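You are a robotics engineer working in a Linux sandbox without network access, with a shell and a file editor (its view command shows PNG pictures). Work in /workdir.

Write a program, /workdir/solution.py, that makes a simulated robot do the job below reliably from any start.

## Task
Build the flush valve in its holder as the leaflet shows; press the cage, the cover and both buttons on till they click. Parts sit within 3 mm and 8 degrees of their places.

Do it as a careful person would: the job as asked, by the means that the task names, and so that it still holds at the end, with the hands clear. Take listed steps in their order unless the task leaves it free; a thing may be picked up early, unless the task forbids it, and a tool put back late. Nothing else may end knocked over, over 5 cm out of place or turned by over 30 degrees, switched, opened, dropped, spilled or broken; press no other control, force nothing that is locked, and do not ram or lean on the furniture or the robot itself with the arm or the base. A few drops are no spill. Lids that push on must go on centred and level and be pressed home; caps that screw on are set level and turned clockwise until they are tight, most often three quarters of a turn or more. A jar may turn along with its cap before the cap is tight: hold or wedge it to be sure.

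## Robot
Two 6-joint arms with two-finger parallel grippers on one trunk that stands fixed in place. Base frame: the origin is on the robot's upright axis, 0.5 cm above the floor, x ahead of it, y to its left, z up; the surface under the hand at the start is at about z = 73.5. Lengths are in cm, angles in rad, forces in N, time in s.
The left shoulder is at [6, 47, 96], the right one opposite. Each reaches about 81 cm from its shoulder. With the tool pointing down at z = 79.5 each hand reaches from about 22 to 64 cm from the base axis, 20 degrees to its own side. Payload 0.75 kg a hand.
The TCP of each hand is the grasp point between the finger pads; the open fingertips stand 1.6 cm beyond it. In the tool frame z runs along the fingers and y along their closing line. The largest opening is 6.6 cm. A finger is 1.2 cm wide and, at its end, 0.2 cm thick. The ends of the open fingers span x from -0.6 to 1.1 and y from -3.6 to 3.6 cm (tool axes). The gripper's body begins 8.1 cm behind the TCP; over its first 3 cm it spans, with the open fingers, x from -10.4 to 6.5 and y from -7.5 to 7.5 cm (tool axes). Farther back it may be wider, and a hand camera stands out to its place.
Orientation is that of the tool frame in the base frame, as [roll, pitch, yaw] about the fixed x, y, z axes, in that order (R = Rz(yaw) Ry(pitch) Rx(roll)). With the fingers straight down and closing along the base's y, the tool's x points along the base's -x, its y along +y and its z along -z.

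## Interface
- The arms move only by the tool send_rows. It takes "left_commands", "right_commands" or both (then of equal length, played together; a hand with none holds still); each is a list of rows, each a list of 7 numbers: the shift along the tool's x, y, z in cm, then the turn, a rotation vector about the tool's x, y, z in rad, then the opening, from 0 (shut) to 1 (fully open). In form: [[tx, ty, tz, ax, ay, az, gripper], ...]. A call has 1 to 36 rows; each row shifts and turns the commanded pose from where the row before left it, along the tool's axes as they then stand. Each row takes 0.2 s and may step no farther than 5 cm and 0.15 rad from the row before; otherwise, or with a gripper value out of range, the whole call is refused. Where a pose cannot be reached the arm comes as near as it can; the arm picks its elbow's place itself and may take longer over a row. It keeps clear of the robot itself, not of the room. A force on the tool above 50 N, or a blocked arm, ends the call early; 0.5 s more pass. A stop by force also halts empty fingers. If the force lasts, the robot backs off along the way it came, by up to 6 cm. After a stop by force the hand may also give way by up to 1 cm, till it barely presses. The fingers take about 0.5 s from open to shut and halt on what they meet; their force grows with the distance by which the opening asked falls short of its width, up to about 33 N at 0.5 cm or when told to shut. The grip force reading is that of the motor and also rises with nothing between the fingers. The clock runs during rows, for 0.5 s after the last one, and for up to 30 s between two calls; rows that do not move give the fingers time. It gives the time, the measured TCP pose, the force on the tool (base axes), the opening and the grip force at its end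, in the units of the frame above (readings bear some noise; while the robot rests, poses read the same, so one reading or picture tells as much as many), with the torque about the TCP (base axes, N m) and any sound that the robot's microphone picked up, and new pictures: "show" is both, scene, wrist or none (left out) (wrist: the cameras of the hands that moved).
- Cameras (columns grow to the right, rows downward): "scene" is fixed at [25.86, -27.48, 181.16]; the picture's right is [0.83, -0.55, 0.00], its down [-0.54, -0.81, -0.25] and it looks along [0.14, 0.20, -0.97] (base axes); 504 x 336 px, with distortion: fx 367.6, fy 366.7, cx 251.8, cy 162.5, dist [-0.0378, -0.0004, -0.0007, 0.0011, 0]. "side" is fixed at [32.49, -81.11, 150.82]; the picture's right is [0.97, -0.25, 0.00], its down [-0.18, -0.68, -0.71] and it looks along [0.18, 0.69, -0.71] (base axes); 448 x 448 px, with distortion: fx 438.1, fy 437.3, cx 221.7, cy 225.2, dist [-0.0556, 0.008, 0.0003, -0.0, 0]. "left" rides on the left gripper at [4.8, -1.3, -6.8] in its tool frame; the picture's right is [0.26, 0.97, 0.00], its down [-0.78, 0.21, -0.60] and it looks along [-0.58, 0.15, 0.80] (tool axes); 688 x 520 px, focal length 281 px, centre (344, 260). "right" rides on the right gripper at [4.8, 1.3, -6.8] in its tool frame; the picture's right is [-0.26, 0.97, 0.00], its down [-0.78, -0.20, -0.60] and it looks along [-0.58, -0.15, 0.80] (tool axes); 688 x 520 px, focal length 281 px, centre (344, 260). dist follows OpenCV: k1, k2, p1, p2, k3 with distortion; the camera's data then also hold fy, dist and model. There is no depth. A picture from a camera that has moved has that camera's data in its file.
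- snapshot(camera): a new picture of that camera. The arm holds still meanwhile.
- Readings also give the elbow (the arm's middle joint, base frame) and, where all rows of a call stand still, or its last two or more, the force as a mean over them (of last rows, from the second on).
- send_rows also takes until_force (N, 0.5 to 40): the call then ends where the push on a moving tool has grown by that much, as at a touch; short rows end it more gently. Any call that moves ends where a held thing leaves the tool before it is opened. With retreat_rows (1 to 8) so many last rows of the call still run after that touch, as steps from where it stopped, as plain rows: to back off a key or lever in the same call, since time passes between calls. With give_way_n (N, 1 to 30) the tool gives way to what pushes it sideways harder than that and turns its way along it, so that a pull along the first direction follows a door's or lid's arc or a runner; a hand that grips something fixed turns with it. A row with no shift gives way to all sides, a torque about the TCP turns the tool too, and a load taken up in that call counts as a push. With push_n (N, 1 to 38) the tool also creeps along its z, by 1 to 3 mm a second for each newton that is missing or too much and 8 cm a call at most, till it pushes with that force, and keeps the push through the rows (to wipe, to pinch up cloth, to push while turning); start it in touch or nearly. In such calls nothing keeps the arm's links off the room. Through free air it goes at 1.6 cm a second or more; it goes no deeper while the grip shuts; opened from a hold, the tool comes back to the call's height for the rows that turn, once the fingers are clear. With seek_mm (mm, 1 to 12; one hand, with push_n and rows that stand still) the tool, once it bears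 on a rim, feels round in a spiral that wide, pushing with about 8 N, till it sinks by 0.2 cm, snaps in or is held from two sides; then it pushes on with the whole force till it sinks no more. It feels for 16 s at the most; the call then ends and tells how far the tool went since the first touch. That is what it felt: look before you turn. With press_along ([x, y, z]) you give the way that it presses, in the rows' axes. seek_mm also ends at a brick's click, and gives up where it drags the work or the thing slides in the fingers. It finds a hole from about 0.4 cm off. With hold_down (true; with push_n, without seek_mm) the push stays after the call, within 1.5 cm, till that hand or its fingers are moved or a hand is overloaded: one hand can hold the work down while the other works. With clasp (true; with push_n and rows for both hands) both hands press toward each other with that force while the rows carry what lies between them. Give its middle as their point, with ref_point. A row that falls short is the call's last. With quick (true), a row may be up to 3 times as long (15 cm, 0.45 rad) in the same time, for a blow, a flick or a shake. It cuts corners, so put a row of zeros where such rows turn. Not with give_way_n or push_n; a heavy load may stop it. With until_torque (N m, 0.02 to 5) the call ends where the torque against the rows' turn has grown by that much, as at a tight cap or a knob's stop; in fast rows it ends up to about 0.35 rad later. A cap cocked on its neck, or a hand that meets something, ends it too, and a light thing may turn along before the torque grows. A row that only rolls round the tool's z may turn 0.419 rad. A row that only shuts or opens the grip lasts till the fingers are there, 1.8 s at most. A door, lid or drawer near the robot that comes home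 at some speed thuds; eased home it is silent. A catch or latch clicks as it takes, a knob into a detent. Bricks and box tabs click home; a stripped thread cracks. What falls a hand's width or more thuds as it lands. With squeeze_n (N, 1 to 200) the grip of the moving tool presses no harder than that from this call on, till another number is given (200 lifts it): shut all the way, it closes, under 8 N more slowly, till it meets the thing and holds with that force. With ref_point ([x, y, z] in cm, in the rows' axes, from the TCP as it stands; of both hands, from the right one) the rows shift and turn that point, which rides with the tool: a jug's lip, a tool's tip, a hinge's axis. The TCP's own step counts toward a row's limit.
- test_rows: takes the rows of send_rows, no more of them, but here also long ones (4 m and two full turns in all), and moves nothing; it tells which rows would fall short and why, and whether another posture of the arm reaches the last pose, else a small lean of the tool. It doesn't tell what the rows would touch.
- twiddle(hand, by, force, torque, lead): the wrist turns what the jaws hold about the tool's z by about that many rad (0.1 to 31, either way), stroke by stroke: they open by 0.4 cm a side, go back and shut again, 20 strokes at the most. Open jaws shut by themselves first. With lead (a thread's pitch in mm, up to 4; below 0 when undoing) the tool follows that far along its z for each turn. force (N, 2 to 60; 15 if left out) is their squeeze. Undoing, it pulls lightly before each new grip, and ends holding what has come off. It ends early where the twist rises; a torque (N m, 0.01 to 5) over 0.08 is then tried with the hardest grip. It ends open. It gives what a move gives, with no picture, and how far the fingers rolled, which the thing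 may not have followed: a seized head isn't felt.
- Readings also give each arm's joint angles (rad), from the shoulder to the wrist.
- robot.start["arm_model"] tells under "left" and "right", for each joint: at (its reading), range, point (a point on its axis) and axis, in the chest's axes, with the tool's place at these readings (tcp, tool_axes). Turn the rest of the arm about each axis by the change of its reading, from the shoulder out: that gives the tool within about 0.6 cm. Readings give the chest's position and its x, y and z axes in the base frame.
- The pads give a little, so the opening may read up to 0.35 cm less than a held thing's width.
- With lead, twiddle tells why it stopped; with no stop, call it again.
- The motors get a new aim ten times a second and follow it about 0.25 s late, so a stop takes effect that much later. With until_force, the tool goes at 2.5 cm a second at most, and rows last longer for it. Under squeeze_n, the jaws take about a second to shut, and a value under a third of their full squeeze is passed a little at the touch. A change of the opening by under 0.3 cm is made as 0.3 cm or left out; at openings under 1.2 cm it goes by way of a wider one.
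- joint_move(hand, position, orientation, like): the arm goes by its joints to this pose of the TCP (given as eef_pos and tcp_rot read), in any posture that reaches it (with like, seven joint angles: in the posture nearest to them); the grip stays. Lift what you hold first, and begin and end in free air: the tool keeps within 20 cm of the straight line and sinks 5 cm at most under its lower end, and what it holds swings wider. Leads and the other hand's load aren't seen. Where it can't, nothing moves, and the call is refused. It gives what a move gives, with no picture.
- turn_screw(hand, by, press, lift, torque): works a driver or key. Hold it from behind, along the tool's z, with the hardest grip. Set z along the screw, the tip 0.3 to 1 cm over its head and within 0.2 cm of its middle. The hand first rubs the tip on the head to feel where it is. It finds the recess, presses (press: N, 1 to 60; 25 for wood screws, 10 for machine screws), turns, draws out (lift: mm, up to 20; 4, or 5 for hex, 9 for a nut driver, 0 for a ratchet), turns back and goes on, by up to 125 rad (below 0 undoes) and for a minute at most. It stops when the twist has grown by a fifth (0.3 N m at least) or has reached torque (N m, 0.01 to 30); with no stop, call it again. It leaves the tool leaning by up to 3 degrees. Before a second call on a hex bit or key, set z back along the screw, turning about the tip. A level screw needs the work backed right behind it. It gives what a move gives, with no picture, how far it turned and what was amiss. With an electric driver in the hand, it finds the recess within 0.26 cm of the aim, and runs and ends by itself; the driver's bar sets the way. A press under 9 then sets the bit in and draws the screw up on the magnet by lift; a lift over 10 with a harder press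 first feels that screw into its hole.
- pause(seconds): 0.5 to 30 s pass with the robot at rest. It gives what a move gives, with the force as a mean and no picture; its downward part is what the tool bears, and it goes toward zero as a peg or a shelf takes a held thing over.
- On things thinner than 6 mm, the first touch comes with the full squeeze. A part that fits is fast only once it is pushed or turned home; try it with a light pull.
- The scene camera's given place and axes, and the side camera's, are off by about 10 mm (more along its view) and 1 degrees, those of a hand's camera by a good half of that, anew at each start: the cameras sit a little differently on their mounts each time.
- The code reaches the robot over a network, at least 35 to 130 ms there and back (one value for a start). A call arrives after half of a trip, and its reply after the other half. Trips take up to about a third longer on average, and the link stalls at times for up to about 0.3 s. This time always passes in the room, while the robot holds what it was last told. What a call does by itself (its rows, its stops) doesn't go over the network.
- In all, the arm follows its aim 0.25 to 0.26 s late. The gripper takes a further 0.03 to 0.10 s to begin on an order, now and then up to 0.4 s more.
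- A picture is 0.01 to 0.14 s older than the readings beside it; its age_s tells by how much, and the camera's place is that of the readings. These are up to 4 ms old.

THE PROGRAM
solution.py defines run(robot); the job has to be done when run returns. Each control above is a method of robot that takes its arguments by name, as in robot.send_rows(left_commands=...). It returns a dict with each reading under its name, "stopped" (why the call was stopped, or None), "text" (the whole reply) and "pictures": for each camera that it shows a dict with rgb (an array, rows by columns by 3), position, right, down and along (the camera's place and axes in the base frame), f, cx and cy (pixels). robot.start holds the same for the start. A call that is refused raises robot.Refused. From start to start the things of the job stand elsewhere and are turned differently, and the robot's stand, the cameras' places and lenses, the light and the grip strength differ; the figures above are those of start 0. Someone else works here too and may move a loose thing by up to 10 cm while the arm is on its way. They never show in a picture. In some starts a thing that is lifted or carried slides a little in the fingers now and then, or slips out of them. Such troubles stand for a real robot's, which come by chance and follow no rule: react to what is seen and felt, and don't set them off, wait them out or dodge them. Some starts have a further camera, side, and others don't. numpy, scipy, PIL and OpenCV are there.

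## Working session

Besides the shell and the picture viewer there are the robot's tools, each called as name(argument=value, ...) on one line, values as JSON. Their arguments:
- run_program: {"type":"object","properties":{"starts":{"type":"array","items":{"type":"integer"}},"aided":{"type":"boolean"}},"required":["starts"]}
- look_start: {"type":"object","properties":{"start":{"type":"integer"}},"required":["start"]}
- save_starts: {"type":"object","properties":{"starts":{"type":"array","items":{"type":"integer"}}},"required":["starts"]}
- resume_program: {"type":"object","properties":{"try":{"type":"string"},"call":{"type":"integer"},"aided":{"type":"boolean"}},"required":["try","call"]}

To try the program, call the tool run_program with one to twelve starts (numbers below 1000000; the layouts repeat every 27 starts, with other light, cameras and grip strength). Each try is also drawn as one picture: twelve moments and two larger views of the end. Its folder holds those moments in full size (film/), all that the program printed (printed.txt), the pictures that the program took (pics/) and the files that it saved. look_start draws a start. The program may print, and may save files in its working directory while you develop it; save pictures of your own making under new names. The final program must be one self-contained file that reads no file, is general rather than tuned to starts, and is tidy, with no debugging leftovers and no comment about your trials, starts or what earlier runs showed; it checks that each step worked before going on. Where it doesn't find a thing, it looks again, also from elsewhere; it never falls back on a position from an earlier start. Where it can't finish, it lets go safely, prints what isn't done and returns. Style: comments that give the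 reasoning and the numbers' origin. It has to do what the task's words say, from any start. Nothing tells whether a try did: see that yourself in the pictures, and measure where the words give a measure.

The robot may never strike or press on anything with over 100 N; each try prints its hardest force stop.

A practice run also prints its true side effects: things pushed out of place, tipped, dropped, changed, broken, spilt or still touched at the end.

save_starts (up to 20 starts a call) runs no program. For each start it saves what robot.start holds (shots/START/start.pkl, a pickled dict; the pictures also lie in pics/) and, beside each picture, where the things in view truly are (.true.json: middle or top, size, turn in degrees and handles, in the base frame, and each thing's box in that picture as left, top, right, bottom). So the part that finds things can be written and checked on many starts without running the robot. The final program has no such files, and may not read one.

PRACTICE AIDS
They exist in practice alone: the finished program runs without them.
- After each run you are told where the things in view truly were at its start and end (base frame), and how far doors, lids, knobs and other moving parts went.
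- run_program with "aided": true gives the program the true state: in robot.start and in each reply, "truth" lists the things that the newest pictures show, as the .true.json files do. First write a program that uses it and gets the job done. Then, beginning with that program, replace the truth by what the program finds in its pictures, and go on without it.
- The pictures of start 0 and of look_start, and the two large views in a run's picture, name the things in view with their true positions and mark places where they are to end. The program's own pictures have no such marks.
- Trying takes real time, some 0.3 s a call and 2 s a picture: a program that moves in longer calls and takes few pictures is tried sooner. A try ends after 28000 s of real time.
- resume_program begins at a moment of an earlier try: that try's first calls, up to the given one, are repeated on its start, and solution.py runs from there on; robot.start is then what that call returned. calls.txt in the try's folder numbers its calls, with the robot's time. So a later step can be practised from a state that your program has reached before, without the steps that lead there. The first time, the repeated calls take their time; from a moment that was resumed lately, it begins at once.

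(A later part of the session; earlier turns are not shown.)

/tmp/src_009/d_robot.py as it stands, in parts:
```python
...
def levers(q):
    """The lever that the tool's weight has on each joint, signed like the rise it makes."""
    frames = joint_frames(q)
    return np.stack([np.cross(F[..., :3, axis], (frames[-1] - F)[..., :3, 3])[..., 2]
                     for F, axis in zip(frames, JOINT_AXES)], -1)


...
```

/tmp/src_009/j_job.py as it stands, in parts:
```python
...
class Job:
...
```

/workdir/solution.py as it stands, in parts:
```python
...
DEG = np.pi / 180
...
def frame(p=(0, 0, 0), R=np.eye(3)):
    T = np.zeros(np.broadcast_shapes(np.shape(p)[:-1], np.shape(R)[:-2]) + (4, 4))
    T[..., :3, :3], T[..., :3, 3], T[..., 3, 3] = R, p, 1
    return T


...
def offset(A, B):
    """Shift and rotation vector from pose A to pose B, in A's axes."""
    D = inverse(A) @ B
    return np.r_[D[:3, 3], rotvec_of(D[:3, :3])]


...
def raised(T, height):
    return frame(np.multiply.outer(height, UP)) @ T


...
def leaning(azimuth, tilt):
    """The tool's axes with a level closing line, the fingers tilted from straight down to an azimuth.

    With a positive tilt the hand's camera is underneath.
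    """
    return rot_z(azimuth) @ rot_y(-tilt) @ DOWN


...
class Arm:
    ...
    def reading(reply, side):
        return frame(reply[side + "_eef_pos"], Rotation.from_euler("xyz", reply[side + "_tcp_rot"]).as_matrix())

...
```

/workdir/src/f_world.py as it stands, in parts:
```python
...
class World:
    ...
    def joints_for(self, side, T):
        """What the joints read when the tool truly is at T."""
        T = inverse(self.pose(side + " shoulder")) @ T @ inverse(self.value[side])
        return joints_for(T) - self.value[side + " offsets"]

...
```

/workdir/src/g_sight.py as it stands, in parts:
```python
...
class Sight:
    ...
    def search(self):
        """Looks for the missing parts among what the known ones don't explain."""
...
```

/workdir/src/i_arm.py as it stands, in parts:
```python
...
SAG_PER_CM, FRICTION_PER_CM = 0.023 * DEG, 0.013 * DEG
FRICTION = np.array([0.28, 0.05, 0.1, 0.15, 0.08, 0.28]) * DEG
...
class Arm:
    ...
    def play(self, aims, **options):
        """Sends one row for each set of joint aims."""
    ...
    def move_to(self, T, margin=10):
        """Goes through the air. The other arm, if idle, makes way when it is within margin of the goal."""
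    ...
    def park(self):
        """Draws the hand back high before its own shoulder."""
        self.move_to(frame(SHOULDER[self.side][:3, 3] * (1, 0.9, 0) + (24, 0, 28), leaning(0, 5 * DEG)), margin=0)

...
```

```bash
cd /workdir && cat src/k_fit.py src/l_job.py dev/debug_tail.py dev/build.py dev/lg dev/py dev/ed.py
```

```text
from j_scout import *  #DEV


# ---------------------------------------------------------------------------
# Putting one held part in its place, with the other hand's camera watching.
# ---------------------------------------------------------------------------
# Push fits take up to about 28 N; the robot stops itself at 50 N.
HARDEST_PUSH = 36


def place_of(world, part):
    """Where a part belongs, going by where its host has come to sit."""
    T = world.pose(part.host) @ frame(part.place * world.scale)
    # The cage has no direction of its own: the cover takes it from the pipe's top.
    if part.name == "cover":
        ahead = apply(inverse(T) @ world.pose("pipe"), SHAPES["pipe"].height * world.scale * UP)
        T = T @ frame(R=rot_z(np.arctan2(ahead[1], ahead[0])))
    return T


def misfit(world, part):
    """Shift and turn from a part's place to where it is."""
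    T = world.pose(part.name)
    return offset(part.turned_like(place_of(world, part), T), T)


def jostle(world):
    """The seat only lies on its gasket, so a touch may shift and rock it with all that it carries."""
    if world.parent["seat"] == "holder":
        A = adjoint(frame(2.2 * UP))
        world.loosen("seat", A @ spread((0.05, 0.05, 0.01), 0.5 * DEG) @ A.T)


class Fitting:
    def __init__(self, arm, part):
        self.arm, self.watcher, self.part, self.world = arm, arm.other, part, arm.world
        self.entries = np.array(part.entries) * self.world.scale
        self.take_aim()

    def take_aim(self):
        """Fixes the goal on the holder, so that it doesn't follow a host that the hand pushes aside."""
        self.goal = inverse(self.world.pose("holder")) @ place_of(self.world, self.part)

    @property
    def height(self):
        return misfit(self.world, self.part)[2]

    def tool_for(self, height):
        world, part = self.world, self.part
        goal = part.turned_like(world.pose("holder") @ self.goal, world.pose(part.name))
        return goal @ frame(height * UP) @ inverse(world.value[part.name])

    def look(self, shift, angle):
        e0 = misfit(self.world, self.part)  #DEV
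        self.arm.check_hold(shift, angle)
        self.watcher.look()
        note("error", *(e / np.repeat([.1, DEG], 3) for e in (e0, misfit(self.world, self.part))))  #DEV

    def bring(self, end, threaded):
        """Brings the watcher to its post and, unless it is on its way in already, the part over its place."""
        world, part, arm, watcher = self.world, self.part, self.arm, self.watcher
        entry = self.entries[0]
        busy = [raised(end, h) @ inverse(world.value[part.name]) for h in (entry, 0, entry + 2.5, entry + 6.5)]
        post = arm.planner.vantage(
            watcher.side, end[:3, 3] + UP * 0.6 * entry + 0.4 * part.grip_point, UP, (16, 19, 22, 26), (30, 40, 20, 10),
            busy + [backed_off(busy[1])], apply(raised(end, entry), part.shape.skin[::3]))
        watcher.opening = 1.0
        early = post is not None and arm.planner.arm_gaps(watcher.side, watcher.joints_for(post)).min() > 6
        if early:
            watcher.move_to(post)
        if not threaded:
            arm.move_to(busy[2], margin=3 if early else 10)
        if post is not None and not early:
            if arm.planner.arm_gaps(watcher.side, watcher.joints_for(post)).min() < 3:
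                watcher.park()
            with contextlib.suppress(Blocked):
                watcher.move_to(post)
        self.look(0.1, 2 * DEG)
        self.take_aim()

    def sink(self, done, floor, most):
        """Lowers the part toward a height until done(push), pushing harder as long as it sticks."""
        arm, push = self.arm, 0
        for _ in range(40):
            if done(push):
                return True
            before = self.height
            step = np.clip(before - floor, 0.1, 1.2 if push else 2.5)
            arm.slide(self.tool_for(before - step), 0.25 + 0.2 * step, push=push)
            note("sink", round(push), misfit(self.world, self.part) / np.repeat([.1, DEG], 3), arm.reply[arm.side + "_force"], arm.gap)  #DEV
            # A soft arm that lags behind its aim also bears sideways, so the lag is turned into a straight push.
            lag = step - (before - self.height)
            if lag > min(0.7 * step, 0.4):
                if push >= most:
                    return done(push)
                push = min(push + 4, most)
        return False

    def enter(self, entry):
        """Gets the part past one lead-in."""
        arm, world, part = self.arm, self.world, self.part
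        inside = max(entry - 0.5, 0.2)

        def entered(push):
            return self.height < inside

        for attempt in range(5):
            if entered(0):
                return
            foot = world.value[part.name][:3, 3]
            if self.height < entry + 1:
                arm.slide(raised(arm.pose, entry + 1.3 - self.height))
                jostle(world)
            arm.slide(self.tool_for(entry + 0.8))
            arm.settle(self.tool_for(entry + 0.7), foot, 0.15)
            self.look(0.03, 0.7 * DEG)
            self.take_aim()
            arm.settle(self.tool_for(entry + 0.35), foot, 0.08)
            if self.sink(entered, inside - 0.15, 4):
                return
            # Stuck: either on a rim, or centred in a tight fit, which wants a firm push.
            jostle(world)
            self.look(0.1, 2 * DEG)
            centred = length(misfit(world, part)[:2]) < 0.08 + 0.03 * attempt
            if centred and self.sink(entered, inside - 0.05, HARDEST_PUSH):
                jostle(world)
                self.look(0.15, 3 * DEG)
        if not entered(0):
            raise Setback("it doesn't go in")

    def press_home(self):
        part, arm = self.part, self.arm

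        def home(push):
            return arm.clicked if part.clicks else self.height < 0.06 + 0.008 * min(push, 16)

        done = self.sink(home, -0.1, HARDEST_PUSH)
        arm.slide(arm.pose, push=0)
        jostle(self.world)
        return done

    def run(self, end, threaded):
        self.bring(end, threaded)
        for entry in self.entries:
            self.enter(entry)
        self.press_home()
        self.look(0.1, 2 * DEG)
from k_fit import *  #DEV


# ---------------------------------------------------------------------------
# The job: fetch, fit, check; after a setback, look afresh and go on.
# ---------------------------------------------------------------------------
class Job:
    def __init__(self, robot):
        self.robot, self.world = robot, World()
        self.planner = Planner(self.world)
        self.arms = {}
        for side in SHOULDER:
            self.arms[side] = Arm(robot, self.planner, self.arms, side)
        self.scout = Scout(self.world, self.planner, self.arms)
        self.clicked, self.fitted = set(), set()
        self.penalties = collections.defaultdict(lambda: np.zeros((len(SHOULDER), *TILTS.shape)))

    def sits_right(self, part):
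        """The task allows 3 mm and 8 degrees; a little of that is kept for the measurement."""
        if self.world.parent[part.name] != part.carrier or part.clicks and part.name not in self.clicked:
            return False
        error = misfit(self.world, part)
        return length(error[:3]) < 0.27 and length(error[3:]) < 7 * DEG

    def approach(self, part):
        """Plans a grip and brings the open hand before the part, until a close look agrees with the plan."""
        world, planner = self.world, self.planner
        for _ in range(6):
            if not self.scout.find({part.name}):
                raise Setback("it is nowhere to be seen")
            move = planner.next_move(part, place_of(world, part), self.penalties[part.name])
            if move is None:
                raise Setback("no grip reaches it")
            arm, before = self.arms[move.side], world.pose(part.name)
            arm.opening = planner.opening(part.half_widths[move.grip]) / WIDEST
            arm.move_to(backed_off(before @ planner.grips(part)[move.grip], 1.2))
            sight = arm.look(search=True)
            if world.loose(part.name):
                sight.confirm(part)
            change = offset(before, part.turned_like(world.pose(part.name), before))
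            if part.name not in world.missing and length(change * (1, 1, 1, 5, 5, 5)) < 1.2:
                return arm, move
            note("moved", part.name in world.missing, change)  #DEV
        raise Setback("it doesn't show clearly")

    def pick(self, arm, part, grip):
        world = self.world
        hold, width = self.planner.grips(part)[grip], 2 * part.half_widths[grip] * world.scale
        start = world.pose(part.name)

        def target():
            return part.turned_like(world.pose(part.name), start) @ hold

        arm.slide(backed_off(target(), 0.45), 1.5)
        arm.settle(backed_off(target(), 0.4), within=0.2)
        arm.slide(target(), 0.6)
        arm.look()
        if part.name in world.missing or length(offset(arm.pose, target())[:3]) > 1:
            arm.slide(backed_off(arm.pose), 1.2)
            raise Setback("it isn't between the fingers")
        arm.settle(target(), within=0.12)
        # Rubber is held lightly; 200 lifts the limit.
        arm.set_gap(0, squeeze_n=10 if part.wall else 200)
        note("gap", arm.gap, "expected", width, arm.reply[arm.side + "_gripper_force"])  #DEV
        if abs(arm.gap - width + 0.1) > 0.4:
            arm.set_gap(width + 1.8)
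            arm.slide(backed_off(arm.pose), 1.2)
            world.missing.add(part.name)
            raise Setback("the fingers missed it")
        # Closing has brought it to the middle between the pads, and square to them.
        held = inverse(arm.pose) @ target() @ inverse(hold)
        point = apply(held @ hold, PAD)
        across = held[:3, :3] @ hold[:3, 1] if part.boxy else unit((0, 1, 0) - held[1, 2] * held[:3, 2])
        held = frame((0, -point[1], 0)) @ about(point, swing(across, (0, 1, 0))) @ held
        world.put(part.name, held, np.zeros((6, 6)), arm.side)
        arm.clicked = part.name in self.clicked

    def set_down(self, arm, part, T):
        """Puts a held part on the table at the pose T."""
        world = self.world
        arm.move_to(raised(T, 4) @ inverse(world.value[part.name]))
        arm.check_hold(0.1, 2 * DEG)
        tool = part.turned_like(T, world.pose(part.name)) @ inverse(world.value[part.name])
        arm.slide(raised(tool, 0.7))
        arm.settle(raised(tool, 0.5), within=0.2)
        arm.slide(raised(tool, -0.1), 0.3, push=1)
        arm.let_go(None)
        world.put(part.name, T, resting_spread(part, T, 0.4, 6 * DEG))

    def spot_on_valve(self, arm, part, heights):
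        """Looks for a part that was let go at these heights over its place; else it is missing."""
        world = self.world
        T = inverse(world.pose(part.carrier)) @ part.turned_like(place_of(world, part), world.pose(part.name))
        doubt = spread((0.08, 0.08, 0.2), (1.5 * DEG, 1.5 * DEG, 3 * DEG))
        world.put(part.name, T @ frame(heights[0] * UP), doubt, part.carrier)
        jostle(world)
        sights = [a.look() for a in (arm.other, arm)]
        if not any(part.name in sight.seen or sight.choose(part.name, T @ frame(np.outer(heights, UP)), doubt)
                   for sight in sights):
            world.hand_over(part.name, None)
            world.missing.add(part.name)
        note("placed", [part.name in s.seen for s in sights], misfit(world, part) / np.repeat([.1, DEG], 3))  #DEV

    def advance(self, part):
        """Takes a part once, and fits it or sets it down for a better grip."""
        world = self.world
        arm, move = self.approach(part)
        error = misfit(world, part)
        threaded = length(error[:2]) < 1.5 and not world.loose(part.name)
        self.pick(arm, part, move.grip)
        if not threaded:
            arm.slide(raised(arm.pose, 3.5))
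        arm.check_hold(0.12, 3 * DEG)
        if not move.final:
            return self.set_down(arm, part, move.end)
        try:
            Fitting(arm, part).run(move.end, threaded)
        finally:
            if arm.clicked:
                self.clicked.add(part.name)
        height = misfit(world, part)[2]
        arm.let_go(part.carrier)
        self.spot_on_valve(arm, part, (height, 0))

    def recover(self, part):
        """Empties both hands: what is over its place stays there, anything else goes back on the table."""
        world = self.world
        for arm in self.arms.values():
            if arm.held:
                error = misfit(world, part)
                threaded = length(error[:2]) < 1.5 and error[2] < part.entries[0] * world.scale - 0.3
                if arm.gap > 0.3 and not threaded:
                    arm.slide(raised(arm.pose, 2))
                    return self.set_down(arm, part, self.planner.refuge(arm.side, part))
                arm.let_go(None)
                if length(error[:2]) < 1.5:
                    self.spot_on_valve(arm, part, np.arange(0, max(error[2], 0) + 0.3, 0.5))
                else:
                    world.missing.add(part.name)

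    def complete(self, part):
        """Works on one part until it sits right; tells whether it does."""
        for _ in range(9):
            try:
                self.recover(part)
                if self.sits_right(part):
                    return True
                self.advance(part)
            except (Setback, self.robot.Refused) as setback:
                print(f"{part.name}: {setback}")
                note("SETBACK", part.name, setback)  #DEV
        return self.sits_right(part)

    def build(self):
        """Gives the parts that aren't fitted."""
        steps = list(PARTS.values())[1:]
        self.scout.survey(self.robot.start)
        self.scout.find(set(PARTS))
        while steps and "holder" not in self.world.missing:
            note("==", steps[0].name)  #DEV
            if not self.complete(steps[0]):
                with contextlib.suppress(Setback):
                    self.recover(steps[0])
                break
            steps.pop(0)
        for arm in self.arms.values():
            arm.park()
        return steps


def run(robot):
    left = Job(robot).build()
    print("Not fitted: " + ", ".join(part.name for part in left) if left else "The valve is built.")


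# ======================= development only =======================
import pickle, time, traceback, os, sys
np.set_printoptions(precision=2, suppress=True, linewidth=220)
LOG = []
STATE = dict(calls=0, t=0.0, pics=0, truth={})
T0 = time.time()
def note(*a):
    LOG.append(" ".join((f"{STATE['calls']} " + ' '.join(str(np.round(x, 1)) if isinstance(x, np.ndarray) else f'{x:.2f}' if isinstance(x, (float, np.floating)) else str(x) for x in a)).replace("[ ", "[").split()))
class Spy:
    def __init__(s, robot): s.robot = robot; s.start = robot.start; s.Refused = robot.Refused
    def __getattr__(s, k):
        def f(**kw):
            STATE['calls'] += 1
            r = getattr(s.robot, k)(**kw)
            STATE['t'] = r.get('time_s', STATE['t'])
            for t in r.get('truth', []): STATE['truth'][t['name']] = t
            extra = {n: v for n, v in r.items() if v and not n.startswith(('left', 'right', 'chest')) and n not in ('text', 'time_s', 'truth', 'pictures', 'taken', 'stops so far')}
            if extra: note('   !!', extra)
            CALLS.append((STATE['calls'], k, kw, {n: v for n, v in r.items() if n not in ('pictures',)}))
            return r
        return f
CALLS = []
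SIGHTS = []
def _snap(w): return {k: (v.copy() if hasattr(v, 'copy') else v) for k, v in w.__dict__.items()}
_review, _search = Sight.review, Sight.search
def review(self, *a, **k):
    before = _snap(self.world)
    out = _review(self, *a, **k)
    n = len(SIGHTS)
    cv2.imwrite(f's{n:03d}.jpg', self.picture.rgb[:, :, ::-1], [cv2.IMWRITE_JPEG_QUALITY, 97, cv2.IMWRITE_JPEG_SAMPLING_FACTOR, cv2.IMWRITE_JPEG_SAMPLING_FACTOR_444])
    after = _snap(self.world); after.pop('cov')
    SIGHTS.append(dict(n=n, call=STATE['calls'], camera=self.camera, f=self.picture.f, centre=self.picture.centre, before=before, after=after, truth=dict(STATE['truth']),
                       pix={k: f._pixels()[0].astype(np.float32) for k, f in self.fits.items() if f.support}, sup={k: (f.support, f.surprise, f.amount) for k, f in self.fits.items() if f.support}))
    note(f'   #{n}', self.camera[0], len(self.seen), ' '.join(f"{k}:{f.support:.2f}/{f.surprise:.1f}" for k, f in self.fits.items() if f.support and f.amount > 30 and (f.merit < .4 or f.surprise > 4.5 or self.world.parent[k] in SHOULDER)))
    return out
def search(self):
    m = set(self.world.missing); t = time.time(); _search(self)
    if m - self.world.missing: note('   found', [(n, round(float(self.world.trust[n]), 2)) for n in m - self.world.missing], 'missing', len(self.world.missing) if len(self.world.missing) > 3 else self.world.missing, time.time() - t)
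Sight.review, Sight.search = review, search
_run = run
def run(robot):
    try:
        _run(Spy(robot))
    except Exception:
        note(traceback.format_exc()); print(traceback.format_exc()[-600:])
    note('sim', STATE['t'], 'real', time.time() - T0, 'pictures', len(SIGHTS))
    print(LOG[-1])
    open('log.txt', 'w').write('\n'.join(LOG) + '\n')
    pickle.dump((SIGHTS, CALLS), open('log.pkl', 'wb'))
import glob,sys,re
final='final' in sys.argv
out=[]
for f in sorted(glob.glob('/workdir/src/*.py')):
    L=[l for l in open(f).read().split('\n') if not (l.endswith('#DEV') and (final or l.startswith('from ')))]
    out.append('\n'.join(L).strip('\n'))
s='\n\n\n'.join(out)+'\n'
if not final: s+=open('/workdir/dev/debug_tail.py').read()
for a in sys.argv[1:]:
    if a.endswith('.py'): s+=open(a).read()
open('/workdir/solution.py','w').write(s);compile(s,'solution.py','exec');print(len(s.split('\n')),'lines')
#!/bin/bash
# lg RUN FROM TO [exclude regex]
awk -v a=$2 -v b=$3 '$1>=a && $1<=b' $(ls -d /workdir/runs/*$1 | tail -1)/log.txt | grep -Ev "${4:-zzzz}" | cut -c1-${W:-150}
#!/bin/bash
cd /workdir; PYTHONPATH=/workdir/dev:/workdir/src:$PYTHONPATH exec python3 "$@"
import glob
def rep(mod,*pairs):
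    f=glob.glob(f'/workdir/src/{mod}*.py')[0] if '/' not in mod else mod
    s=open(f).read()
    for a,b in zip(pairs[::2],pairs[1::2]):
        assert s.count(a)==1,(s.count(a),a)
        s=s.replace(a,b)
    open(f,'w').write(s)
def between(mod,a,b,new):
    f=glob.glob(f'/workdir/src/{mod}*.py')[0];s=open(f).read()
    assert s.count(a)==1,(s.count(a),a)
    i=s.index(a);j=s.index(b,i+len(a)) if b else len(s)
    open(f,'w').write(s[:i]+new+s[j:])
```

```bash
cd /workdir && grep -E "==|SETBACK" runs/011_start0/log.txt | head -30; echo; grep -E "==|SETBACK" runs/011_start5/log.txt | head -40
```

```text
16 == gasket
52 == seat
81 == seal
89 SETBACK seal it isn't between the fingers
96 SETBACK seal it isn't between the fingers
105 SETBACK seal the right arm was stopped (None)
112 SETBACK seal it isn't between the fingers
119 SETBACK seal it isn't between the fingers
122 SETBACK seal the right arm was stopped (None)
130 SETBACK seal it isn't between the fingers
133 SETBACK seal the right arm was stopped (None)
165 SETBACK seal it doesn't show clearly

17 == gasket
24 SETBACK gasket it isn't between the fingers
68 == seat
98 == seal
133 == tube
167 == green float
199 == blue float
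227 == cage
266 == pipe
301 == cover
308 SETBACK cover it isn't between the fingers
316 SETBACK cover it isn't between the fingers
325 SETBACK cover it isn't between the fingers
332 SETBACK cover the left arm was stopped (None)
340 SETBACK cover it isn't between the fingers
347 SETBACK cover it isn't between the fingers
355 SETBACK cover it isn't between the fingers
362 SETBACK cover the left arm was stopped (None)
369 SETBACK cover it isn't between the fingers
```

```bash
cd /workdir && dev/lg 011_start0 81 106; echo; dev/lg 011_start5 301 333; cat > /tmp/c.py <<'E'
import pickle,sys,numpy as np
S,C=pickle.load(open('/workdir/runs/%s/log.pkl'%sys.argv[1],'rb'))
for n,k,kw,r in C:
    if int(sys.argv[2])<=n<=int(sys.argv[3]) and k!='snapshot':
        print(n,k,{a:(len(b) if isinstance(b,list) else b) for a,b in kw.items()},repr(r['text'][:int(sys.argv[4]) if len(sys.argv)>4 else 300]))
E
python3 /tmp/c.py 011_start0 82 89 500
```

```text
81 #51 r 8
81 placed [True, True] [-0.5 -1. 0.4 -0.2 -0.1 1.7]
81 == seal
81 plan seal right tilt 40 stops 0 costs 0.00 2.43
84 #52 r 1
86 settle 1 [-1.1 0.4 0.6] [-0.1 -0. 0.1] drift [-0.1 0. -0.3 -0.4 0.4 0.3]
88 #53 r 1
89 SETBACK seal it isn't between the fingers
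89 plan seal right tilt 40 stops 0 costs 0.00 2.43
91 #54 r 1
93 settle 1 [0.1 0.7 -3.1] [-0.3 0.3 0.2] drift [0.7 4.2 -3.6 0.7 -0.7 0.2]
95 #55 r 1
96 SETBACK seal it isn't between the fingers
96 plan seal right tilt 40 stops 0 costs 0.00 2.43
98 #56 r 1
104 settle 4 [0.2 7.3 -5.1] [-0.4 -0.1 0. ] drift [ 2.1 13.8 -14.9 -1.3 0.7 3.6]
105 SETBACK seal the right arm was stopped (None)
105 plan seal right tilt 40 stops 0 costs 0.00 2.43

301 #126 r 2
301 placed [True, True] [-0.1 -0.2 -2.4 0.5 -0. 0. ]
301 == cover
301 plan cover left tilt 10 stops 0 costs 0.00 1.73
304 #127 l 9
305 settle 0 [-1.3 0.2 -3.2] [0.2 0. -0.1] drift [0.1 -0. 0.1 0.3 -0. -0.1]
307 #128 l 9
308 SETBACK cover it isn't between the fingers
308 plan cover left tilt 10 stops 0 costs 0.00 1.74
310 #129 l 9
313 settle 2 [0.4 -0.7 -1.1] [0.2 -0.1 0. ] drift [0.3 1.6 1.9 0.5 -4.2 -0.5]
315 #130 l 9
316 SETBACK cover it isn't between the fingers
316 plan cover left tilt 10 stops 0 costs 0.00 1.74
318 #131 l 8
322 settle 3 [0.9 -1.6 -0.7] [-0.1 -0.2 -0.1] drift [0.6 4.4 2.2 1.1 -6.8 -1.2]
324 #132 l 9
325 SETBACK cover it isn't between the fingers
325 plan cover left tilt 10 stops 0 costs 0.00 1.74
327 #133 l 9
331 settle 3 [0.4 -0.6 -1. ] [0.1 -0.1 -0.1] drift [0.7 6.9 2.3 1.5 -9.5 -1.4]
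332 SETBACK cover the left arm was stopped (None)
332 plan cover left tilt 10 stops 0 costs 0.00 1.74
82 send_rows {'left_commands': 15} 'time_s: 119.1\nleft_eef_pos: [29.78, 42.23, 101.45]\nleft_tcp_rot: [3.091, 0.056, 3.086]\nleft_force: [3.2, -1.4, 1.5]\nleft_ft_torque: [-0.01, -0.03, -0.02]\nleft_finger_gap: 6.59\nleft_gripper_force: 0.0\nleft_joint angles: [0.248, -0.403, 0.0, 2.126, -0.063, 1.375, 0.204]\nleft_elbow: [-0.11, 48.61, 125.9]\nright_eef_pos: [48.15, -7.75, 90.75]\nright_tcp_rot: [-3.122, 0.272, -2.839]\nright_force: [-0.4, 0.0, -2.7]\nright_ft_torque: [0.02, -0.04, 0.04]\nright_finger_gap: 2.48\nright_gripper_force: 0.1\nright'
83 send_rows {'right_commands': 18} 'time_s: 123.5\nleft_eef_pos: [29.75, 42.26, 101.46]\nleft_tcp_rot: [3.089, 0.054, 3.086]\nleft_force: [3.1, -1.4, 0.9]\nleft_ft_torque: [-0.07, 0.0, -0.02]\nleft_finger_gap: 6.59\nleft_gripper_force: 0.0\nleft_joint angles: [0.248, -0.405, 0.0, 2.128, -0.063, 1.375, 0.204]\nleft_elbow: [-0.11, 48.61, 125.9]\nright_eef_pos: [21.77, 12.36, 82.9]\nright_tcp_rot: [3.06, 0.658, -1.232]\nright_force: [1.7, 1.7, 1.8]\nright_ft_torque: [-0.06, 0.01, -0.05]\nright_finger_gap: 3.58\nright_gripper_force: 0.0\nright_joint'
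85 send_rows {'right_commands': 6} 'time_s: 125.4\nleft_eef_pos: [29.75, 42.26, 101.46]\nleft_tcp_rot: [3.089, 0.054, 3.086]\nleft_force: [2.8, -0.8, 0.8]\nleft_ft_torque: [-0.03, -0.02, -0.03]\nleft_finger_gap: 6.59\nleft_gripper_force: 0.0\nleft_joint angles: [0.248, -0.405, 0.0, 2.128, -0.063, 1.375, 0.204]\nleft_elbow: [-0.11, 48.61, 125.9]\nright_eef_pos: [21.27, 14.21, 78.65]\nright_tcp_rot: [3.069, 0.674, -1.234]\nright_force: [-1.3, -2.5, 2.1]\nright_ft_torque: [-0.09, 0.03, 0.01]\nright_finger_gap: 3.58\nright_gripper_force: 0.0\nright_'
86 send_rows {'right_commands': 1} 'time_s: 126.1\nleft_eef_pos: [29.75, 42.26, 101.46]\nleft_tcp_rot: [3.089, 0.054, 3.086]\nleft_force: [2.7, -1.5, 0.3]\nleft_ft_torque: [-0.05, 0.0, -0.03]\nleft_finger_gap: 6.59\nleft_gripper_force: 0.0\nleft_joint angles: [0.248, -0.405, 0.0, 2.128, -0.063, 1.375, 0.204]\nleft_elbow: [-0.11, 48.61, 125.9]\nright_eef_pos: [21.36, 14.08, 77.98]\nright_tcp_rot: [3.07, 0.663, -1.235]\nright_force: [-2.8, -7.1, 2.3]\nright_ft_torque: [0.02, 0.05, 0.02]\nright_finger_gap: 3.58\nright_gripper_force: 0.1\nright_join'
87 send_rows {'right_commands': 7} 'time_s: 127.1\nleft_eef_pos: [29.75, 42.26, 101.46]\nleft_tcp_rot: [3.089, 0.054, 3.086]\nleft_force: [2.1, -0.7, 0.8]\nleft_ft_torque: [-0.03, 0.02, -0.01]\nleft_finger_gap: 6.59\nleft_gripper_force: 0.0\nleft_joint angles: [0.248, -0.405, 0.0, 2.128, -0.063, 1.375, 0.204]\nleft_elbow: [-0.11, 48.61, 125.9]\nright_eef_pos: [21.37, 14.08, 77.96]\nright_tcp_rot: [3.07, 0.662, -1.236]\nright_force: [-3.1, -6.6, 2.3]\nright_ft_torque: [-0.01, 0.01, 0.05]\nright_finger_gap: 3.58\nright_gripper_force: 0.1\nright_jo'
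89 send_rows {'right_commands': 10} 'time_s: 129.8\nleft_eef_pos: [29.75, 42.26, 101.46]\nleft_tcp_rot: [3.089, 0.054, 3.086]\nleft_force: [3.0, -1.1, 0.9]\nleft_ft_torque: [-0.03, -0.03, -0.01]\nleft_finger_gap: 6.59\nleft_gripper_force: 0.0\nleft_joint angles: [0.248, -0.405, 0.0, 2.128, -0.063, 1.375, 0.204]\nleft_elbow: [-0.11, 48.61, 125.9]\nright_eef_pos: [22.83, 11.24, 85.04]\nright_tcp_rot: [3.081, 0.655, -1.227]\nright_force: [3.6, 8.2, -2.4]\nright_ft_torque: [0.05, -0.03, 0.02]\nright_finger_gap: 3.58\nright_gripper_force: 0.1\nright_j'
```

```bash
cd /workdir && python3 /tmp/c.py 011_start0 87 87 3000 | sed 's/\\n/\n/g' | tail -14;  python3 /tmp/c.py 011_start5 306 306 3000 | sed 's/\\n/\n/g' | head -30; ls runs/011_start0 | grep -v '^s[0-9]' | head; ls runs/011_start0/film; sed -n 85,90p runs/011_start0/calls.txt | cut -c1-300
```

```text
left_joint angles: [0.248, -0.405, 0.0, 2.128, -0.063, 1.375, 0.204]
left_elbow: [-0.11, 48.61, 125.9]
right_eef_pos: [21.37, 14.08, 77.96]
right_tcp_rot: [3.07, 0.662, -1.236]
right_force: [-3.1, -6.6, 2.3]
right_ft_torque: [-0.01, 0.01, 0.05]
right_finger_gap: 3.58
right_gripper_force: 0.1
right_joint angles: [1.178, 0.958, 0.0, 1.126, 0.759, 0.733, -1.25]
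right_elbow: [16.7, -21.2, 108.4]
right hand out of reach, approached as far as the arm can: row 2 (row 2: the arm would meet the robot's body; short by 0.3 cm and 0.0 rad)
right joints allow a turn about the tool's z of: [0.349, 0.0]
chest position: [0.01, 0.0, 96.0]
chest axes: [[1.0, 0.0, 0.0], [0.0, 1.0, 0.0], [0.0, 0.0, 1.0]]"
306 send_rows {'left_commands': 8} "time_s: 439.0
left_eef_pos: [22.81, -0.34, 79.29]
left_tcp_rot: [3.135, 0.122, -2.614]
left_force: [-0.5, -1.0, 1.4]
left_ft_torque: [0.03, 0.03, -0.03]
left_finger_gap: 6.61
left_gripper_force: 0.0
left_joint angles: [1.276, 0.749, 0.0, 1.339, -0.133, 1.093, 1.866]
left_elbow: [13.19, 23.29, 113.9]
left hand out of reach, approached as far as the arm can: row 3 (row 3: the arm would meet the robot's body; short by 0.4 cm and 0.0 rad)
right_eef_pos: [29.85, -42.71, 102.06]
right_tcp_rot: [-3.131, 0.061, -3.14]
right_force: [3.6, 0.7, 1.2]
right_ft_torque: [0.02, -0.05, 0.1]
right_finger_gap: 4.26
right_gripper_force: 0.1
right_joint angles: [0.195, -0.415, 0.0, 2.115, -0.023, 1.384, 0.197]
right_elbow: [-0.5, -48.29, 125.9]
left joints allow a turn about the tool's z of: [0.873, 0.0]
chest position: [0.0, 0.0, 96.0]
chest axes: [[1.0, 0.0, 0.0], [0.0, 1.0, 0.0], [0.0, 0.0, 1.0]]"
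calls.txt
film
film.png
log.pkl
log.txt
pics
printed.txt
solution.py
00_0s.png
01_25s.png
02_46s.png
03_65s.png
04_83s.png
05_102s.png
06_123s.png
07_147s.png
08_173s.png
09_208s.png
10_253s.png
11_288s.png
85 125.4 s send_rows
86 126.1 s send_rows
87 127.1 s send_rows
88 127.1 s snapshot
89 129.8 s send_rows
90 130.8 s send_rows
```

View /workdir/runs/011_start0/film.png

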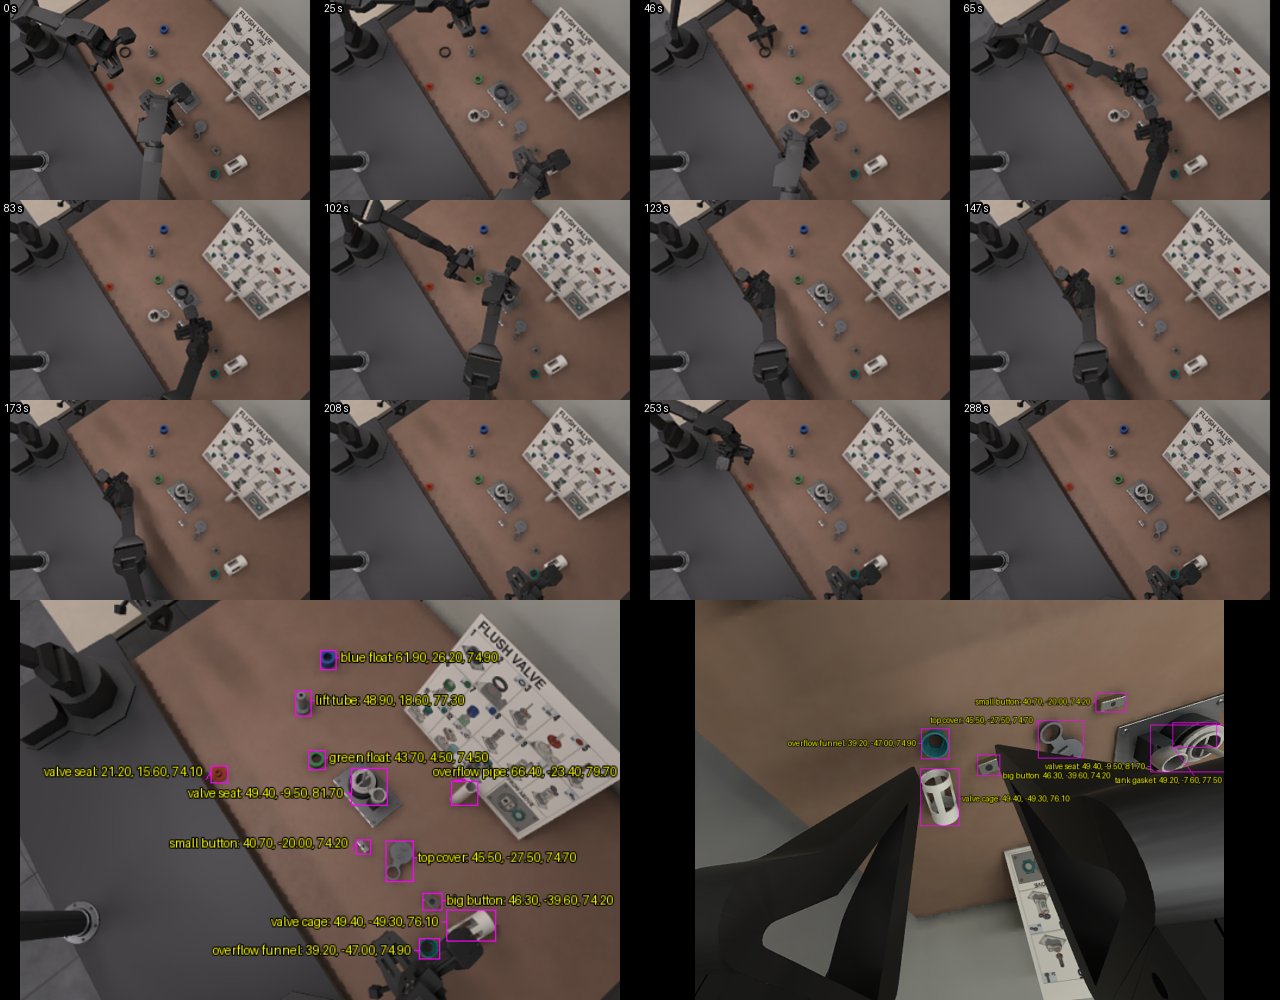

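```bash
cd /workdir && python3 - <<'E'
import pickle,glob,re,collections
for f in sorted(glob.glob('runs/0*/log.pkl')):
    try: S,C=pickle.load(open(f,'rb'))
    except Exception as e: continue
    c=collections.Counter()
    for n,k,kw,r in C:
        for l in r.get('text','').split('\n'):
            if 'out of reach' in l:
                c[re.sub(r'[\d.]+','N',l.split('(',1)[1])[:90]]+=1
    print(f,dict(c))
print(C[-1][3].keys())
E
```

```text
runs/007_start10/log.pkl {}
runs/008_start10/log.pkl {}
runs/009_start0/log.pkl {"row N: the arm would meet the robot's body; short by N cm and N rad)": 1}
runs/009_start10/log.pkl {}
runs/009_start5/log.pkl {}
runs/010_start0/log.pkl {"row N: the arm would meet the robot's body; short by N cm and N rad)": 1, "row N: the arm can't take that pose from this posture; short by N cm and N rad)": 1}
runs/010_start1/log.pkl {"row N: the arm would meet the robot's body; short by N cm and N rad)": 1}
runs/010_start4/log.pkl {"row N: the arm would meet the robot's body; short by N cm and N rad)": 2}
runs/010_start7/log.pkl {"row N: the arm would meet the robot's body; short by N cm and N rad)": 1}
runs/011_start0/log.pkl {"row N: the arm would meet the robot's body; short by N cm and N rad)": 15}
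runs/011_start10/log.pkl {}
runs/011_start5/log.pkl {"row N: the arm would meet the robot's body; short by N cm and N rad)": 9}
dict_keys(['stopped', 'text', 'time_s', 'left_eef_pos', 'left_tcp_rot', 'left_force', 'left_ft_torque', 'left_finger_gap', 'left_gripper_force', 'left_joint angles', 'left_elbow', 'right_eef_pos', 'right_tcp_rot', 'right_force', 'right_ft_torque', 'right_finger_gap', 'right_gripper_force', 'right_joint angles', 'right_elbow', "right joints allow a turn about the tool's z of", 'chest position', 'chest axes', 'truth'])
```

```bash
cd /workdir && cp solution.py /tmp/solution_prev.py && cat > dev/x_probe.py <<'E'

def run(robot):
    out=[]
    for side in ('left','right'):
        sgn=1 if side=='left' else -1
        A=Arm.reading(robot.start,side)
        cases=[(x,sgn*y,az*sgn,tilt) for y in (15,) for az,tilt in ((0,0),(-90,0),(-45,0),(-90,30),(-135,30),(0,-20),(0,20),(-90,60)) for x in (12,16,18,20,21,22,23,24,25,26,28)]
        if side=='left': cases+=[(x,y,-60,10) for y in (-10,0,30,40,50,60) for x in (18,21,23,25)]
        else: cases=cases[:22]
        for x,y,az,tilt in cases:
            B=frame((x,y,88),leaning(az*DEG,tilt*DEG))
            P=[A,B]+[raised(B,-3-0.4*k) for k in range(34)]
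            rows=[[*offset(a,b).tolist(),1.0] for a,b in zip(P,P[1:])]
            try: r=robot.test_rows(**{side+'_commands':rows})
            except robot.Refused as e: r={'text':'REFUSED '+str(e)}
            out.append((side,x,y,az,tilt,{k:v for k,v in r.items() if k!='pictures'}))
    pickle.dump(out,open('probe.pkl','wb'))
    print(out[3])
E
python3 dev/build.py dev/x_probe.py
```

```text
1964 lines
```

run_program(starts=[0], aided=true)

```text
start 0: the program ran to its end; ended at 7 s after 134 calls; force stops 0; side effects: none; picture: runs/012_start0/film.png
truly, at the start (base frame, cm): tank gasket middle [37.9, 27.3, 74.0], turned -77.0 degrees; valve seat middle [33.5, -11.0, 79.5], turned -29.0 degrees; valve seal middle [21.2, 15.6, 74.1], turned -152.0 degrees; lift tube middle [48.9, 18.6, 77.3], turned -138.0 degrees; green float middle [43.7, 4.5, 74.5], turned -172.0 degrees; blue float middle [61.9, 26.2, 74.9], turned -7.0 degrees; overflow pipe middle [66.4, -23.4, 79.7], turned -99.0 degrees; overflow funnel middle [39.2, -47.0, 74.9], turned 74.0 degrees; valve cage middle [49.4, -49.3, 76.1], turned -70.0 degrees; top cover middle [45.5, -27.5, 74.7], turned -150.0 degrees; big button middle [46.3, -39.6, 74.2], turned -172.0 degrees; small button middle [40.7, -20.0, 74.2], turned 1.0 degrees
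truly, at the end (base frame, cm): tank gasket middle [37.9, 27.3, 74.0], turned -77.0 degrees; valve seat middle [33.5, -11.0, 79.5], turned -29.0 degrees; valve seal middle [21.2, 15.6, 74.1], turned -152.0 degrees; lift tube middle [48.9, 18.6, 77.3], turned -138.0 degrees; green float middle [43.7, 4.5, 74.5], turned -172.0 degrees; blue float middle [61.9, 26.2, 74.9], turned -7.0 degrees; overflow pipe middle [66.4, -23.4, 79.7], turned -99.0 degrees; overflow funnel middle [39.2, -47.0, 74.9], turned 74.0 degrees; valve cage middle [49.4, -49.3, 76.1], turned -70.0 degrees; top cover middle [45.5, -27.5, 74.7], turned -150.0 degrees; big button middle [46.3, -39.6, 74.2], turned -172.0 degrees; small button middle [40.7, -20.0, 74.2], turned 1.0 degrees
('left', 20, 15, 0, 0, {'stopped': None, 'text': "left hand would fall short: row 19, 20, 21, 22, 23, 24, 25, 26, 27, 28, 29, 30, 31, 32, 33, 34, 35 (row 19: the arm would meet the robot's body; short by 0.5 cm and 0.0 rad; no clear posture reaches the last pose from here; it does with the tool turned by [0.0, 0.524, -0.017] rad about the base axes)", 'left hand would fall short': "row 19, 20, 21, 22, 23, 24, 25, 26, 27, 28, 29, 30, 31, 32, 33, 34, 35 (row 19: the arm would meet the robot's body; short by 0.5 cm and 0.0 rad; no clear posture reaches the last pose from here; it does with the tool turned by [0.0, 0.524, -0.017] rad about the base axes)", 'truth': [{'name': 'tank gasket', 'centre': [37.9, 27.3, 74.0], 'size': [6.0, 6.0, 1.0], 'yaw': -77.0, 'tilt': 0, 'foot_top_z': [73.5, 74.5]}, {'name': 'valve seat', 'centre': [33.5, -11.0, 79.5], 'size': [10.0, 6.0, 11.9], 'yaw': -29.0, 'tilt': 0, 'foot_top_z': [73.5, 85.5]}, {'name': 'valve seal', 'centre': [21.2, 15.6, 74.1], 'size': [4.1, 4.1, 1.3], 'yaw': -152.0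, 'tilt': 0, 'foot_top_z': [73.3, 74.8]}, {'name': 'lift tube', 'centre': [48.9, 18.6, 77.3], 'size': [3.9, 3.9, 7.5], 'yaw': -138.0, 'tilt': 0, 'foot_top_z': [73.5, 81.0]}, {'name': 'green float', 'centre': [43.7, 4.5, 74.5], 'size': [4.1, 4.1, 2.0], 'yaw': -172.0, 'tilt': 0, 'foot_top_z': [73.5, 75.5]}, {'name': 'blue float', 'centre': [61.9, 26.2, 74.9], 'size': [4.1, 4.1, 2.8], 'yaw': -7.0, 'tilt': 0, 'foot_top_z': [73.5, 76.3]}, {'name': 'overflow pipe', 'centre': [66.4, -23.4, 79.7], 'size': [2.5, 2.5, 12.4], 'yaw': -99.0, 'tilt': 0, 'foot_top_z': [73.5, 85.9]}, {'name': 'overflow funnel', 'centre': [39.2, -47.0, 74.9], 'size': [4.1, 4.1, 2.8], 'yaw': 74.0, 'tilt': 0, 'foot_top_z': [73.5, 76.3]}, {'name': 'valve cage', 'centre': [49.4, -49.3, 76.1], 'size': [5.3, 5.3, 9.3], 'yaw': -70.0, 'tilt': 90, 'foot_top_z': [73.5, 78.8]}, {'name': 'top cover', 'centre': [45.5, -27.5, 74.7], 'size': [9.7, 5.5, 2.3], 'yaw': -150.0, 'tilt': 0, 'foot_top_z': [73.5, 75.8]}, {'name': 'big button', 'centre': [46.3, -39.6, 74.2], 'size': [2.4, 3.4, 1.4], 'yaw': -172.0, 'tilt': 0, 'foot_top_z': [73.5, 74.9]}, {'name': 'small button', 'centre': [40.7, -20.0, 74.2], 'size': [1.5, 3.4, 1.4], 'yaw': 1.0, 'tilt': 0, 'foot_top_z': [73.5, 74.9]}]})
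```

```bash
cd /workdir && python3 - <<'E'
import pickle,re,collections
O=pickle.load(open('runs/012_start0/probe.pkl','rb'))
T=collections.defaultdict(list)
for side,x,y,az,tilt,r in O:
    t=r['text']
    m=re.search(r'\(row (\d+): ([^;]*); short by ([\d.]+)',t)
    if m: 
        row=int(m[1]); z=88 if row==1 else 85-0.4*(row-2)
        s=f"{x}:{z+float(m[3]):.1f}"+('' if 'body' in m[2] else '?')
    else: s=f"{x}:-" if 'REF' not in t else f"{x}:R"
    T[side,y,az,tilt].append(s)
for k,v in T.items(): print(k,' '.join(v))
print(O[10][5]['text'])
E
```

```text
('left', 15, 0, 0) 12:84.9 16:84.8 18:84.8 20:78.7 21:76.0 22:76.0 23:75.8 24:- 25:- 26:- 28:-
('left', 15, -90, 0) 12:84.8 16:84.7 18:84.7 20:84.7 21:84.5 22:82.0 23:79.8 24:75.7 25:75.4 26:- 28:-
('left', 15, -45, 0) 12:84.8 16:84.8 18:84.7 20:84.7 21:83.4 22:81.0 23:79.0 24:- 25:- 26:- 28:-
('left', 15, -90, 30) 12:85.0 16:85.0 18:84.9 20:84.9 21:84.7 22:82.7 23:81.3 24:77.7 25:76.7 26:- 28:-
('left', 15, -135, 30) 12:85.0 16:84.9 18:84.9 20:84.6 21:82.0 22:- 23:- 24:- 25:- 26:- 28:-
('left', 15, 0, -20) 12:84.9 16:84.8 18:84.6 20:74.7 21:- 22:- 23:- 24:- 25:- 26:- 28:-
('left', 15, 0, 20) 12:85.1 16:85.1 18:84.5 20:81.0 21:80.0 22:78.4 23:78.4 24:78.4 25:78.3 26:77.6 28:-
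('left', 15, -90, 60) 12:95.0? 16:84.7 18:84.6 20:84.6 21:84.4 22:83.6 23:83.2 24:80.9 25:79.8 26:76.4? 28:74.0?
('left', -10, -60, 10) 18:84.3 21:83.5 23:80.3 25:75.4
('left', 0, -60, 10) 18:84.5 21:83.8 23:80.4 25:75.6
('left', 30, -60, 10) 18:85.1 21:84.5 23:81.0 25:76.2
('left', 40, -60, 10) 18:87.2 21:84.7 23:81.2 25:76.4
('left', 50, -60, 10) 18:93.7 21:88.6 23:85.4 25:76.7
('left', 60, -60, 10) 18:96.5 21:85.1 23:81.8 25:76.9
('right', -15, 0, 0) 12:84.9 16:84.9 18:84.9 20:78.6 21:76.1 22:76.1 23:75.8 24:- 25:- 26:- 28:-
('right', -15, 90, 0) 12:84.8 16:84.8 18:84.8 20:84.7 21:84.4 22:81.9 23:79.7 24:75.8 25:- 26:- 28:-
every row is in reach
```

```bash
cd /workdir && grep -E "==|SETBACK" runs/011_start10/log.txt | head -12; dev/lg 011_start10 17 135 '#' | cut -c1-130
```

```text
17 == gasket
84 == seat
117 SETBACK seat it doesn't show clearly in the hand
171 SETBACK seat it is nowhere to be seen
225 SETBACK seat it is nowhere to be seen
275 SETBACK seat it is nowhere to be seen
329 SETBACK seat it is nowhere to be seen
379 SETBACK seat it is nowhere to be seen
434 SETBACK seat it is nowhere to be seen
483 SETBACK seat it is nowhere to be seen
538 SETBACK seat it is nowhere to be seen
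17 == gasket
17 plan gasket left tilt 20 stops 0 costs 0.00 1.43
20 settle 0 [0.9 -0.2 -3. ] [0.2 0.2 -0. ] drift [-0. -0.2 0.1 -0.1 -0.2 -0. ]
27 settle 4 [0.4 -2.1 2.4] [-0.1 -0.2 -0.3] drift [-0.1 -0.2 -0. -0.1 0. 0.1]
28 gap 0.73 expected 0.83 18.00
34 error [0.4 -2.2 29.4 -0.4 -0.1 -0. ] [0.3 -2.5 29.3 0.4 -0.1 0. ]
36 settle 1 [-0.2 -1.3 1.9] [-0.1 0. -0.1] drift [-0. -0.1 -0.1 0. 0.3 -0.3]
38 error [-1.2 0.7 8.2 -0.1 -0. -0. ] [-1.8 0.6 8. -0.1 0. 0. ]
43 settle 4 [-0.9 2.2 -0.8] [0. -0.3 -0. ] drift [0. -0.3 0.1 -0.4 -0.1 0.4]
44 sink 0 [-0.4 -1.3 1.3 -0.3 -0.2 -0. ] [-4.2, 3.7, 3.0] 0.73
45 sink 0 [2.2 0.2 1.5 0. -0.5 0. ] [-0.6, 0.4, 1.9] 0.73
46 sink 4 [1.7 -0.3 0.6 -0.2 -0.5 -0. ] [3.4, -4.0, 9.6] 0.73
49 error [1.7 -0.4 0.7 -0.2 -0.5 -0. ] [1.6 -0.7 1. -0.9 -1.1 -0. ]
53 placed [True, True] [-0.4 -2. 1.9 -1.1 -0.2 -0. ]
53 plan gasket left tilt 15 stops 0 costs 1.66 1.49
57 settle 0 [-0.9 0.1 -5.1] [-0.2 0.5 0.1] drift [0. -0.2 -0.6 -0.2 0.2 0.3]
61 settle 2 [1.1 -0.4 0.2] [-0.1 -0.3 -0. ] drift [0.1 -0.1 -0.4 -0.2 0.2 -0. ]
62 gap 0.76 expected 0.82 17.50
63 in hand change [-0.2 -0.3 0.9 0.4 1.9 -0. ] 0.76
66 error [-0.8 -2.2 1.9 -1.3 1.7 0. ] [-1. -2.9 2.3 -1. 1.3 0. ]
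68 settle 0 [-0.6 -0.2 -1.1] [-0.1 -0.2 0. ] drift [-0.1 -0.2 -0.2 0. 0.1 -0.1]
70 error [0. 0.6 11.2 -0.2 0.1 0. ] [0.1 0.6 10.8 0.2 0. -0. ]
75 settle 4 [-1.7 0.3 0.5] [0. -0.7 0.1] drift [0. -0.4 -0.2 0.1 0. -0. ]
76 sink 0 [0.4 0.3 1.2 0.1 -0.4 0. ] [1.3, -1.6, 2.0] 0.73
77 sink 0 [0.4 0.2 0.9 0. 0. -0. ] [-5.1, 6.9, 0.8] 0.73
80 error [1.2 0.1 1.7 0. 0. -0. ] [0.8 0.1 1.5 -0.3 -0.2 -0. ]
84 placed [True, True] [0.8 0.2 1.4 0.6 -0.9 0. ]
84 == seat
84 plan seat left tilt 25 stops 0 costs 0.00 0.00
88 settle 1 [0.1 0.1 0.3] [0.1 -0.1 -0.3] drift [-0. -0.1 -0.3 -0. 0.2 -0.2]
90 settle 0 [-1.1 -0.2 -0.1] [0.1 0.1 0.1] drift [-0.1 -0.1 -0.2 -0.1 0.1 -0.2]
91 gap 0.70 expected 0.80 23.40
97 error [1.7 0.9 50.5 0.3 -0.4 0.3] [1.4 0.8 50. 0.3 -0.3 0.6]
100 settle 2 [1.1 -0.4 2. ] [-0.1 -0.2 0.4] drift [0.1 -0.2 -0.4 -0.1 0.1 0.1]
102 error [-0.5 -1.1 27.6 -0.3 0.1 0.3] [-0.5 -1.1 27.8 -0.4 0.1 0.1]
107 settle 4 [-1.6 -1.2 2.1] [0.1 -0.1 0.2] drift [0.1 -0.1 -0.2 -0.4 0.1 0.3]
108 sink 0 [2.5 1.4 20.2 0.4 -0.6 -0. ] [1.4, -0.4, 7.8] 0.70
109 sink 0 [-0.4 -1. 15.2 -0.2 0.2 0.1] [-1.9, 2.5, -0.3] 0.70
110 sink 0 [5.7 3.1 12. 0.6 -1.3 -0.2] [-0.8, 1.1, 10.7] 0.70
111 sink 4 [5.9 3.5 12. 0.9 -1.3 -0. ] [-1.2, 1.3, 15.1] 0.70
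112 sink 8 [3.7 2.7 11. 0.5 -1. -0.1] [-1.0, 2.7, 18.0] 0.70
113 sink 12 [4.2 3.2 10.6 0.8 -1.1 -0.1] [-1.4, 2.2, 21.7] 0.70
114 sink 16 [-0.5 0.7 3.6 0.1 -0. -0.2] [-0.5, 2.4, 21.8] 0.70
115 sink 20 [-6.3 -2.3 -8.4 -0.6 1. -0.2] [-2.4, 5.0, 19.9] 0.76
117 refit in hand 0.40 4.09
117 SETBACK seat it doesn't show clearly in the hand
121 choose seat [3.4]
121 choose seat [3.]
121 placed [False, False] [-0. 0. 0. -0. 0. -0.]
```

```bash
cd /workdir && cat > dev/x_dither.py <<'E'

def run(robot):
    job=Job(robot); rng=np.random.default_rng(0); out=[]
    for side,other,sg in (('left','right',1),('right','left',-1)):
        arm=job.arms[side]; job.arms[other].park()
        for z,tilt in ((20,25),):
            T=frame((48,0,z),leaning(-sg*48*DEG,tilt*DEG))
            arm.move_to(T)
            for name,pat in (('none',np.zeros(3)),
                             ('A',np.linspace(1.8,0.4,12)*(-1.)**np.arange(12)),
                             ('B',np.repeat(np.linspace(1.5,0.5,8)*(-1.)**np.arange(8),2)),
                             ('C',np.repeat(np.linspace(1.7,0.3,16)*(-1.)**np.arange(16),2)),
                             ('D',np.linspace(2.5,0.4,24)*(-1.)**np.arange(24))):
                for k in range(10):
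                    q=arm.joints_for(frame(rng.normal(size=3)*(0.5 if k<6 else 0))@T)
                    fr=FRICTION+FRICTION_PER_CM*np.abs(levers(q))
                    aim=q+SAG_PER_CM*levers(q)
                    arm.play(np.vstack([aim,aim+np.outer(pat,fr),aim]))
                    out.append((side,name,k,q,arm.q,fr,arm.reply[side+'_force'],arm.reply['time_s']))
    pickle.dump(out,open('dither.pkl','wb'))
E
python3 dev/build.py dev/x_dither.py
```

```text
1966 lines
```

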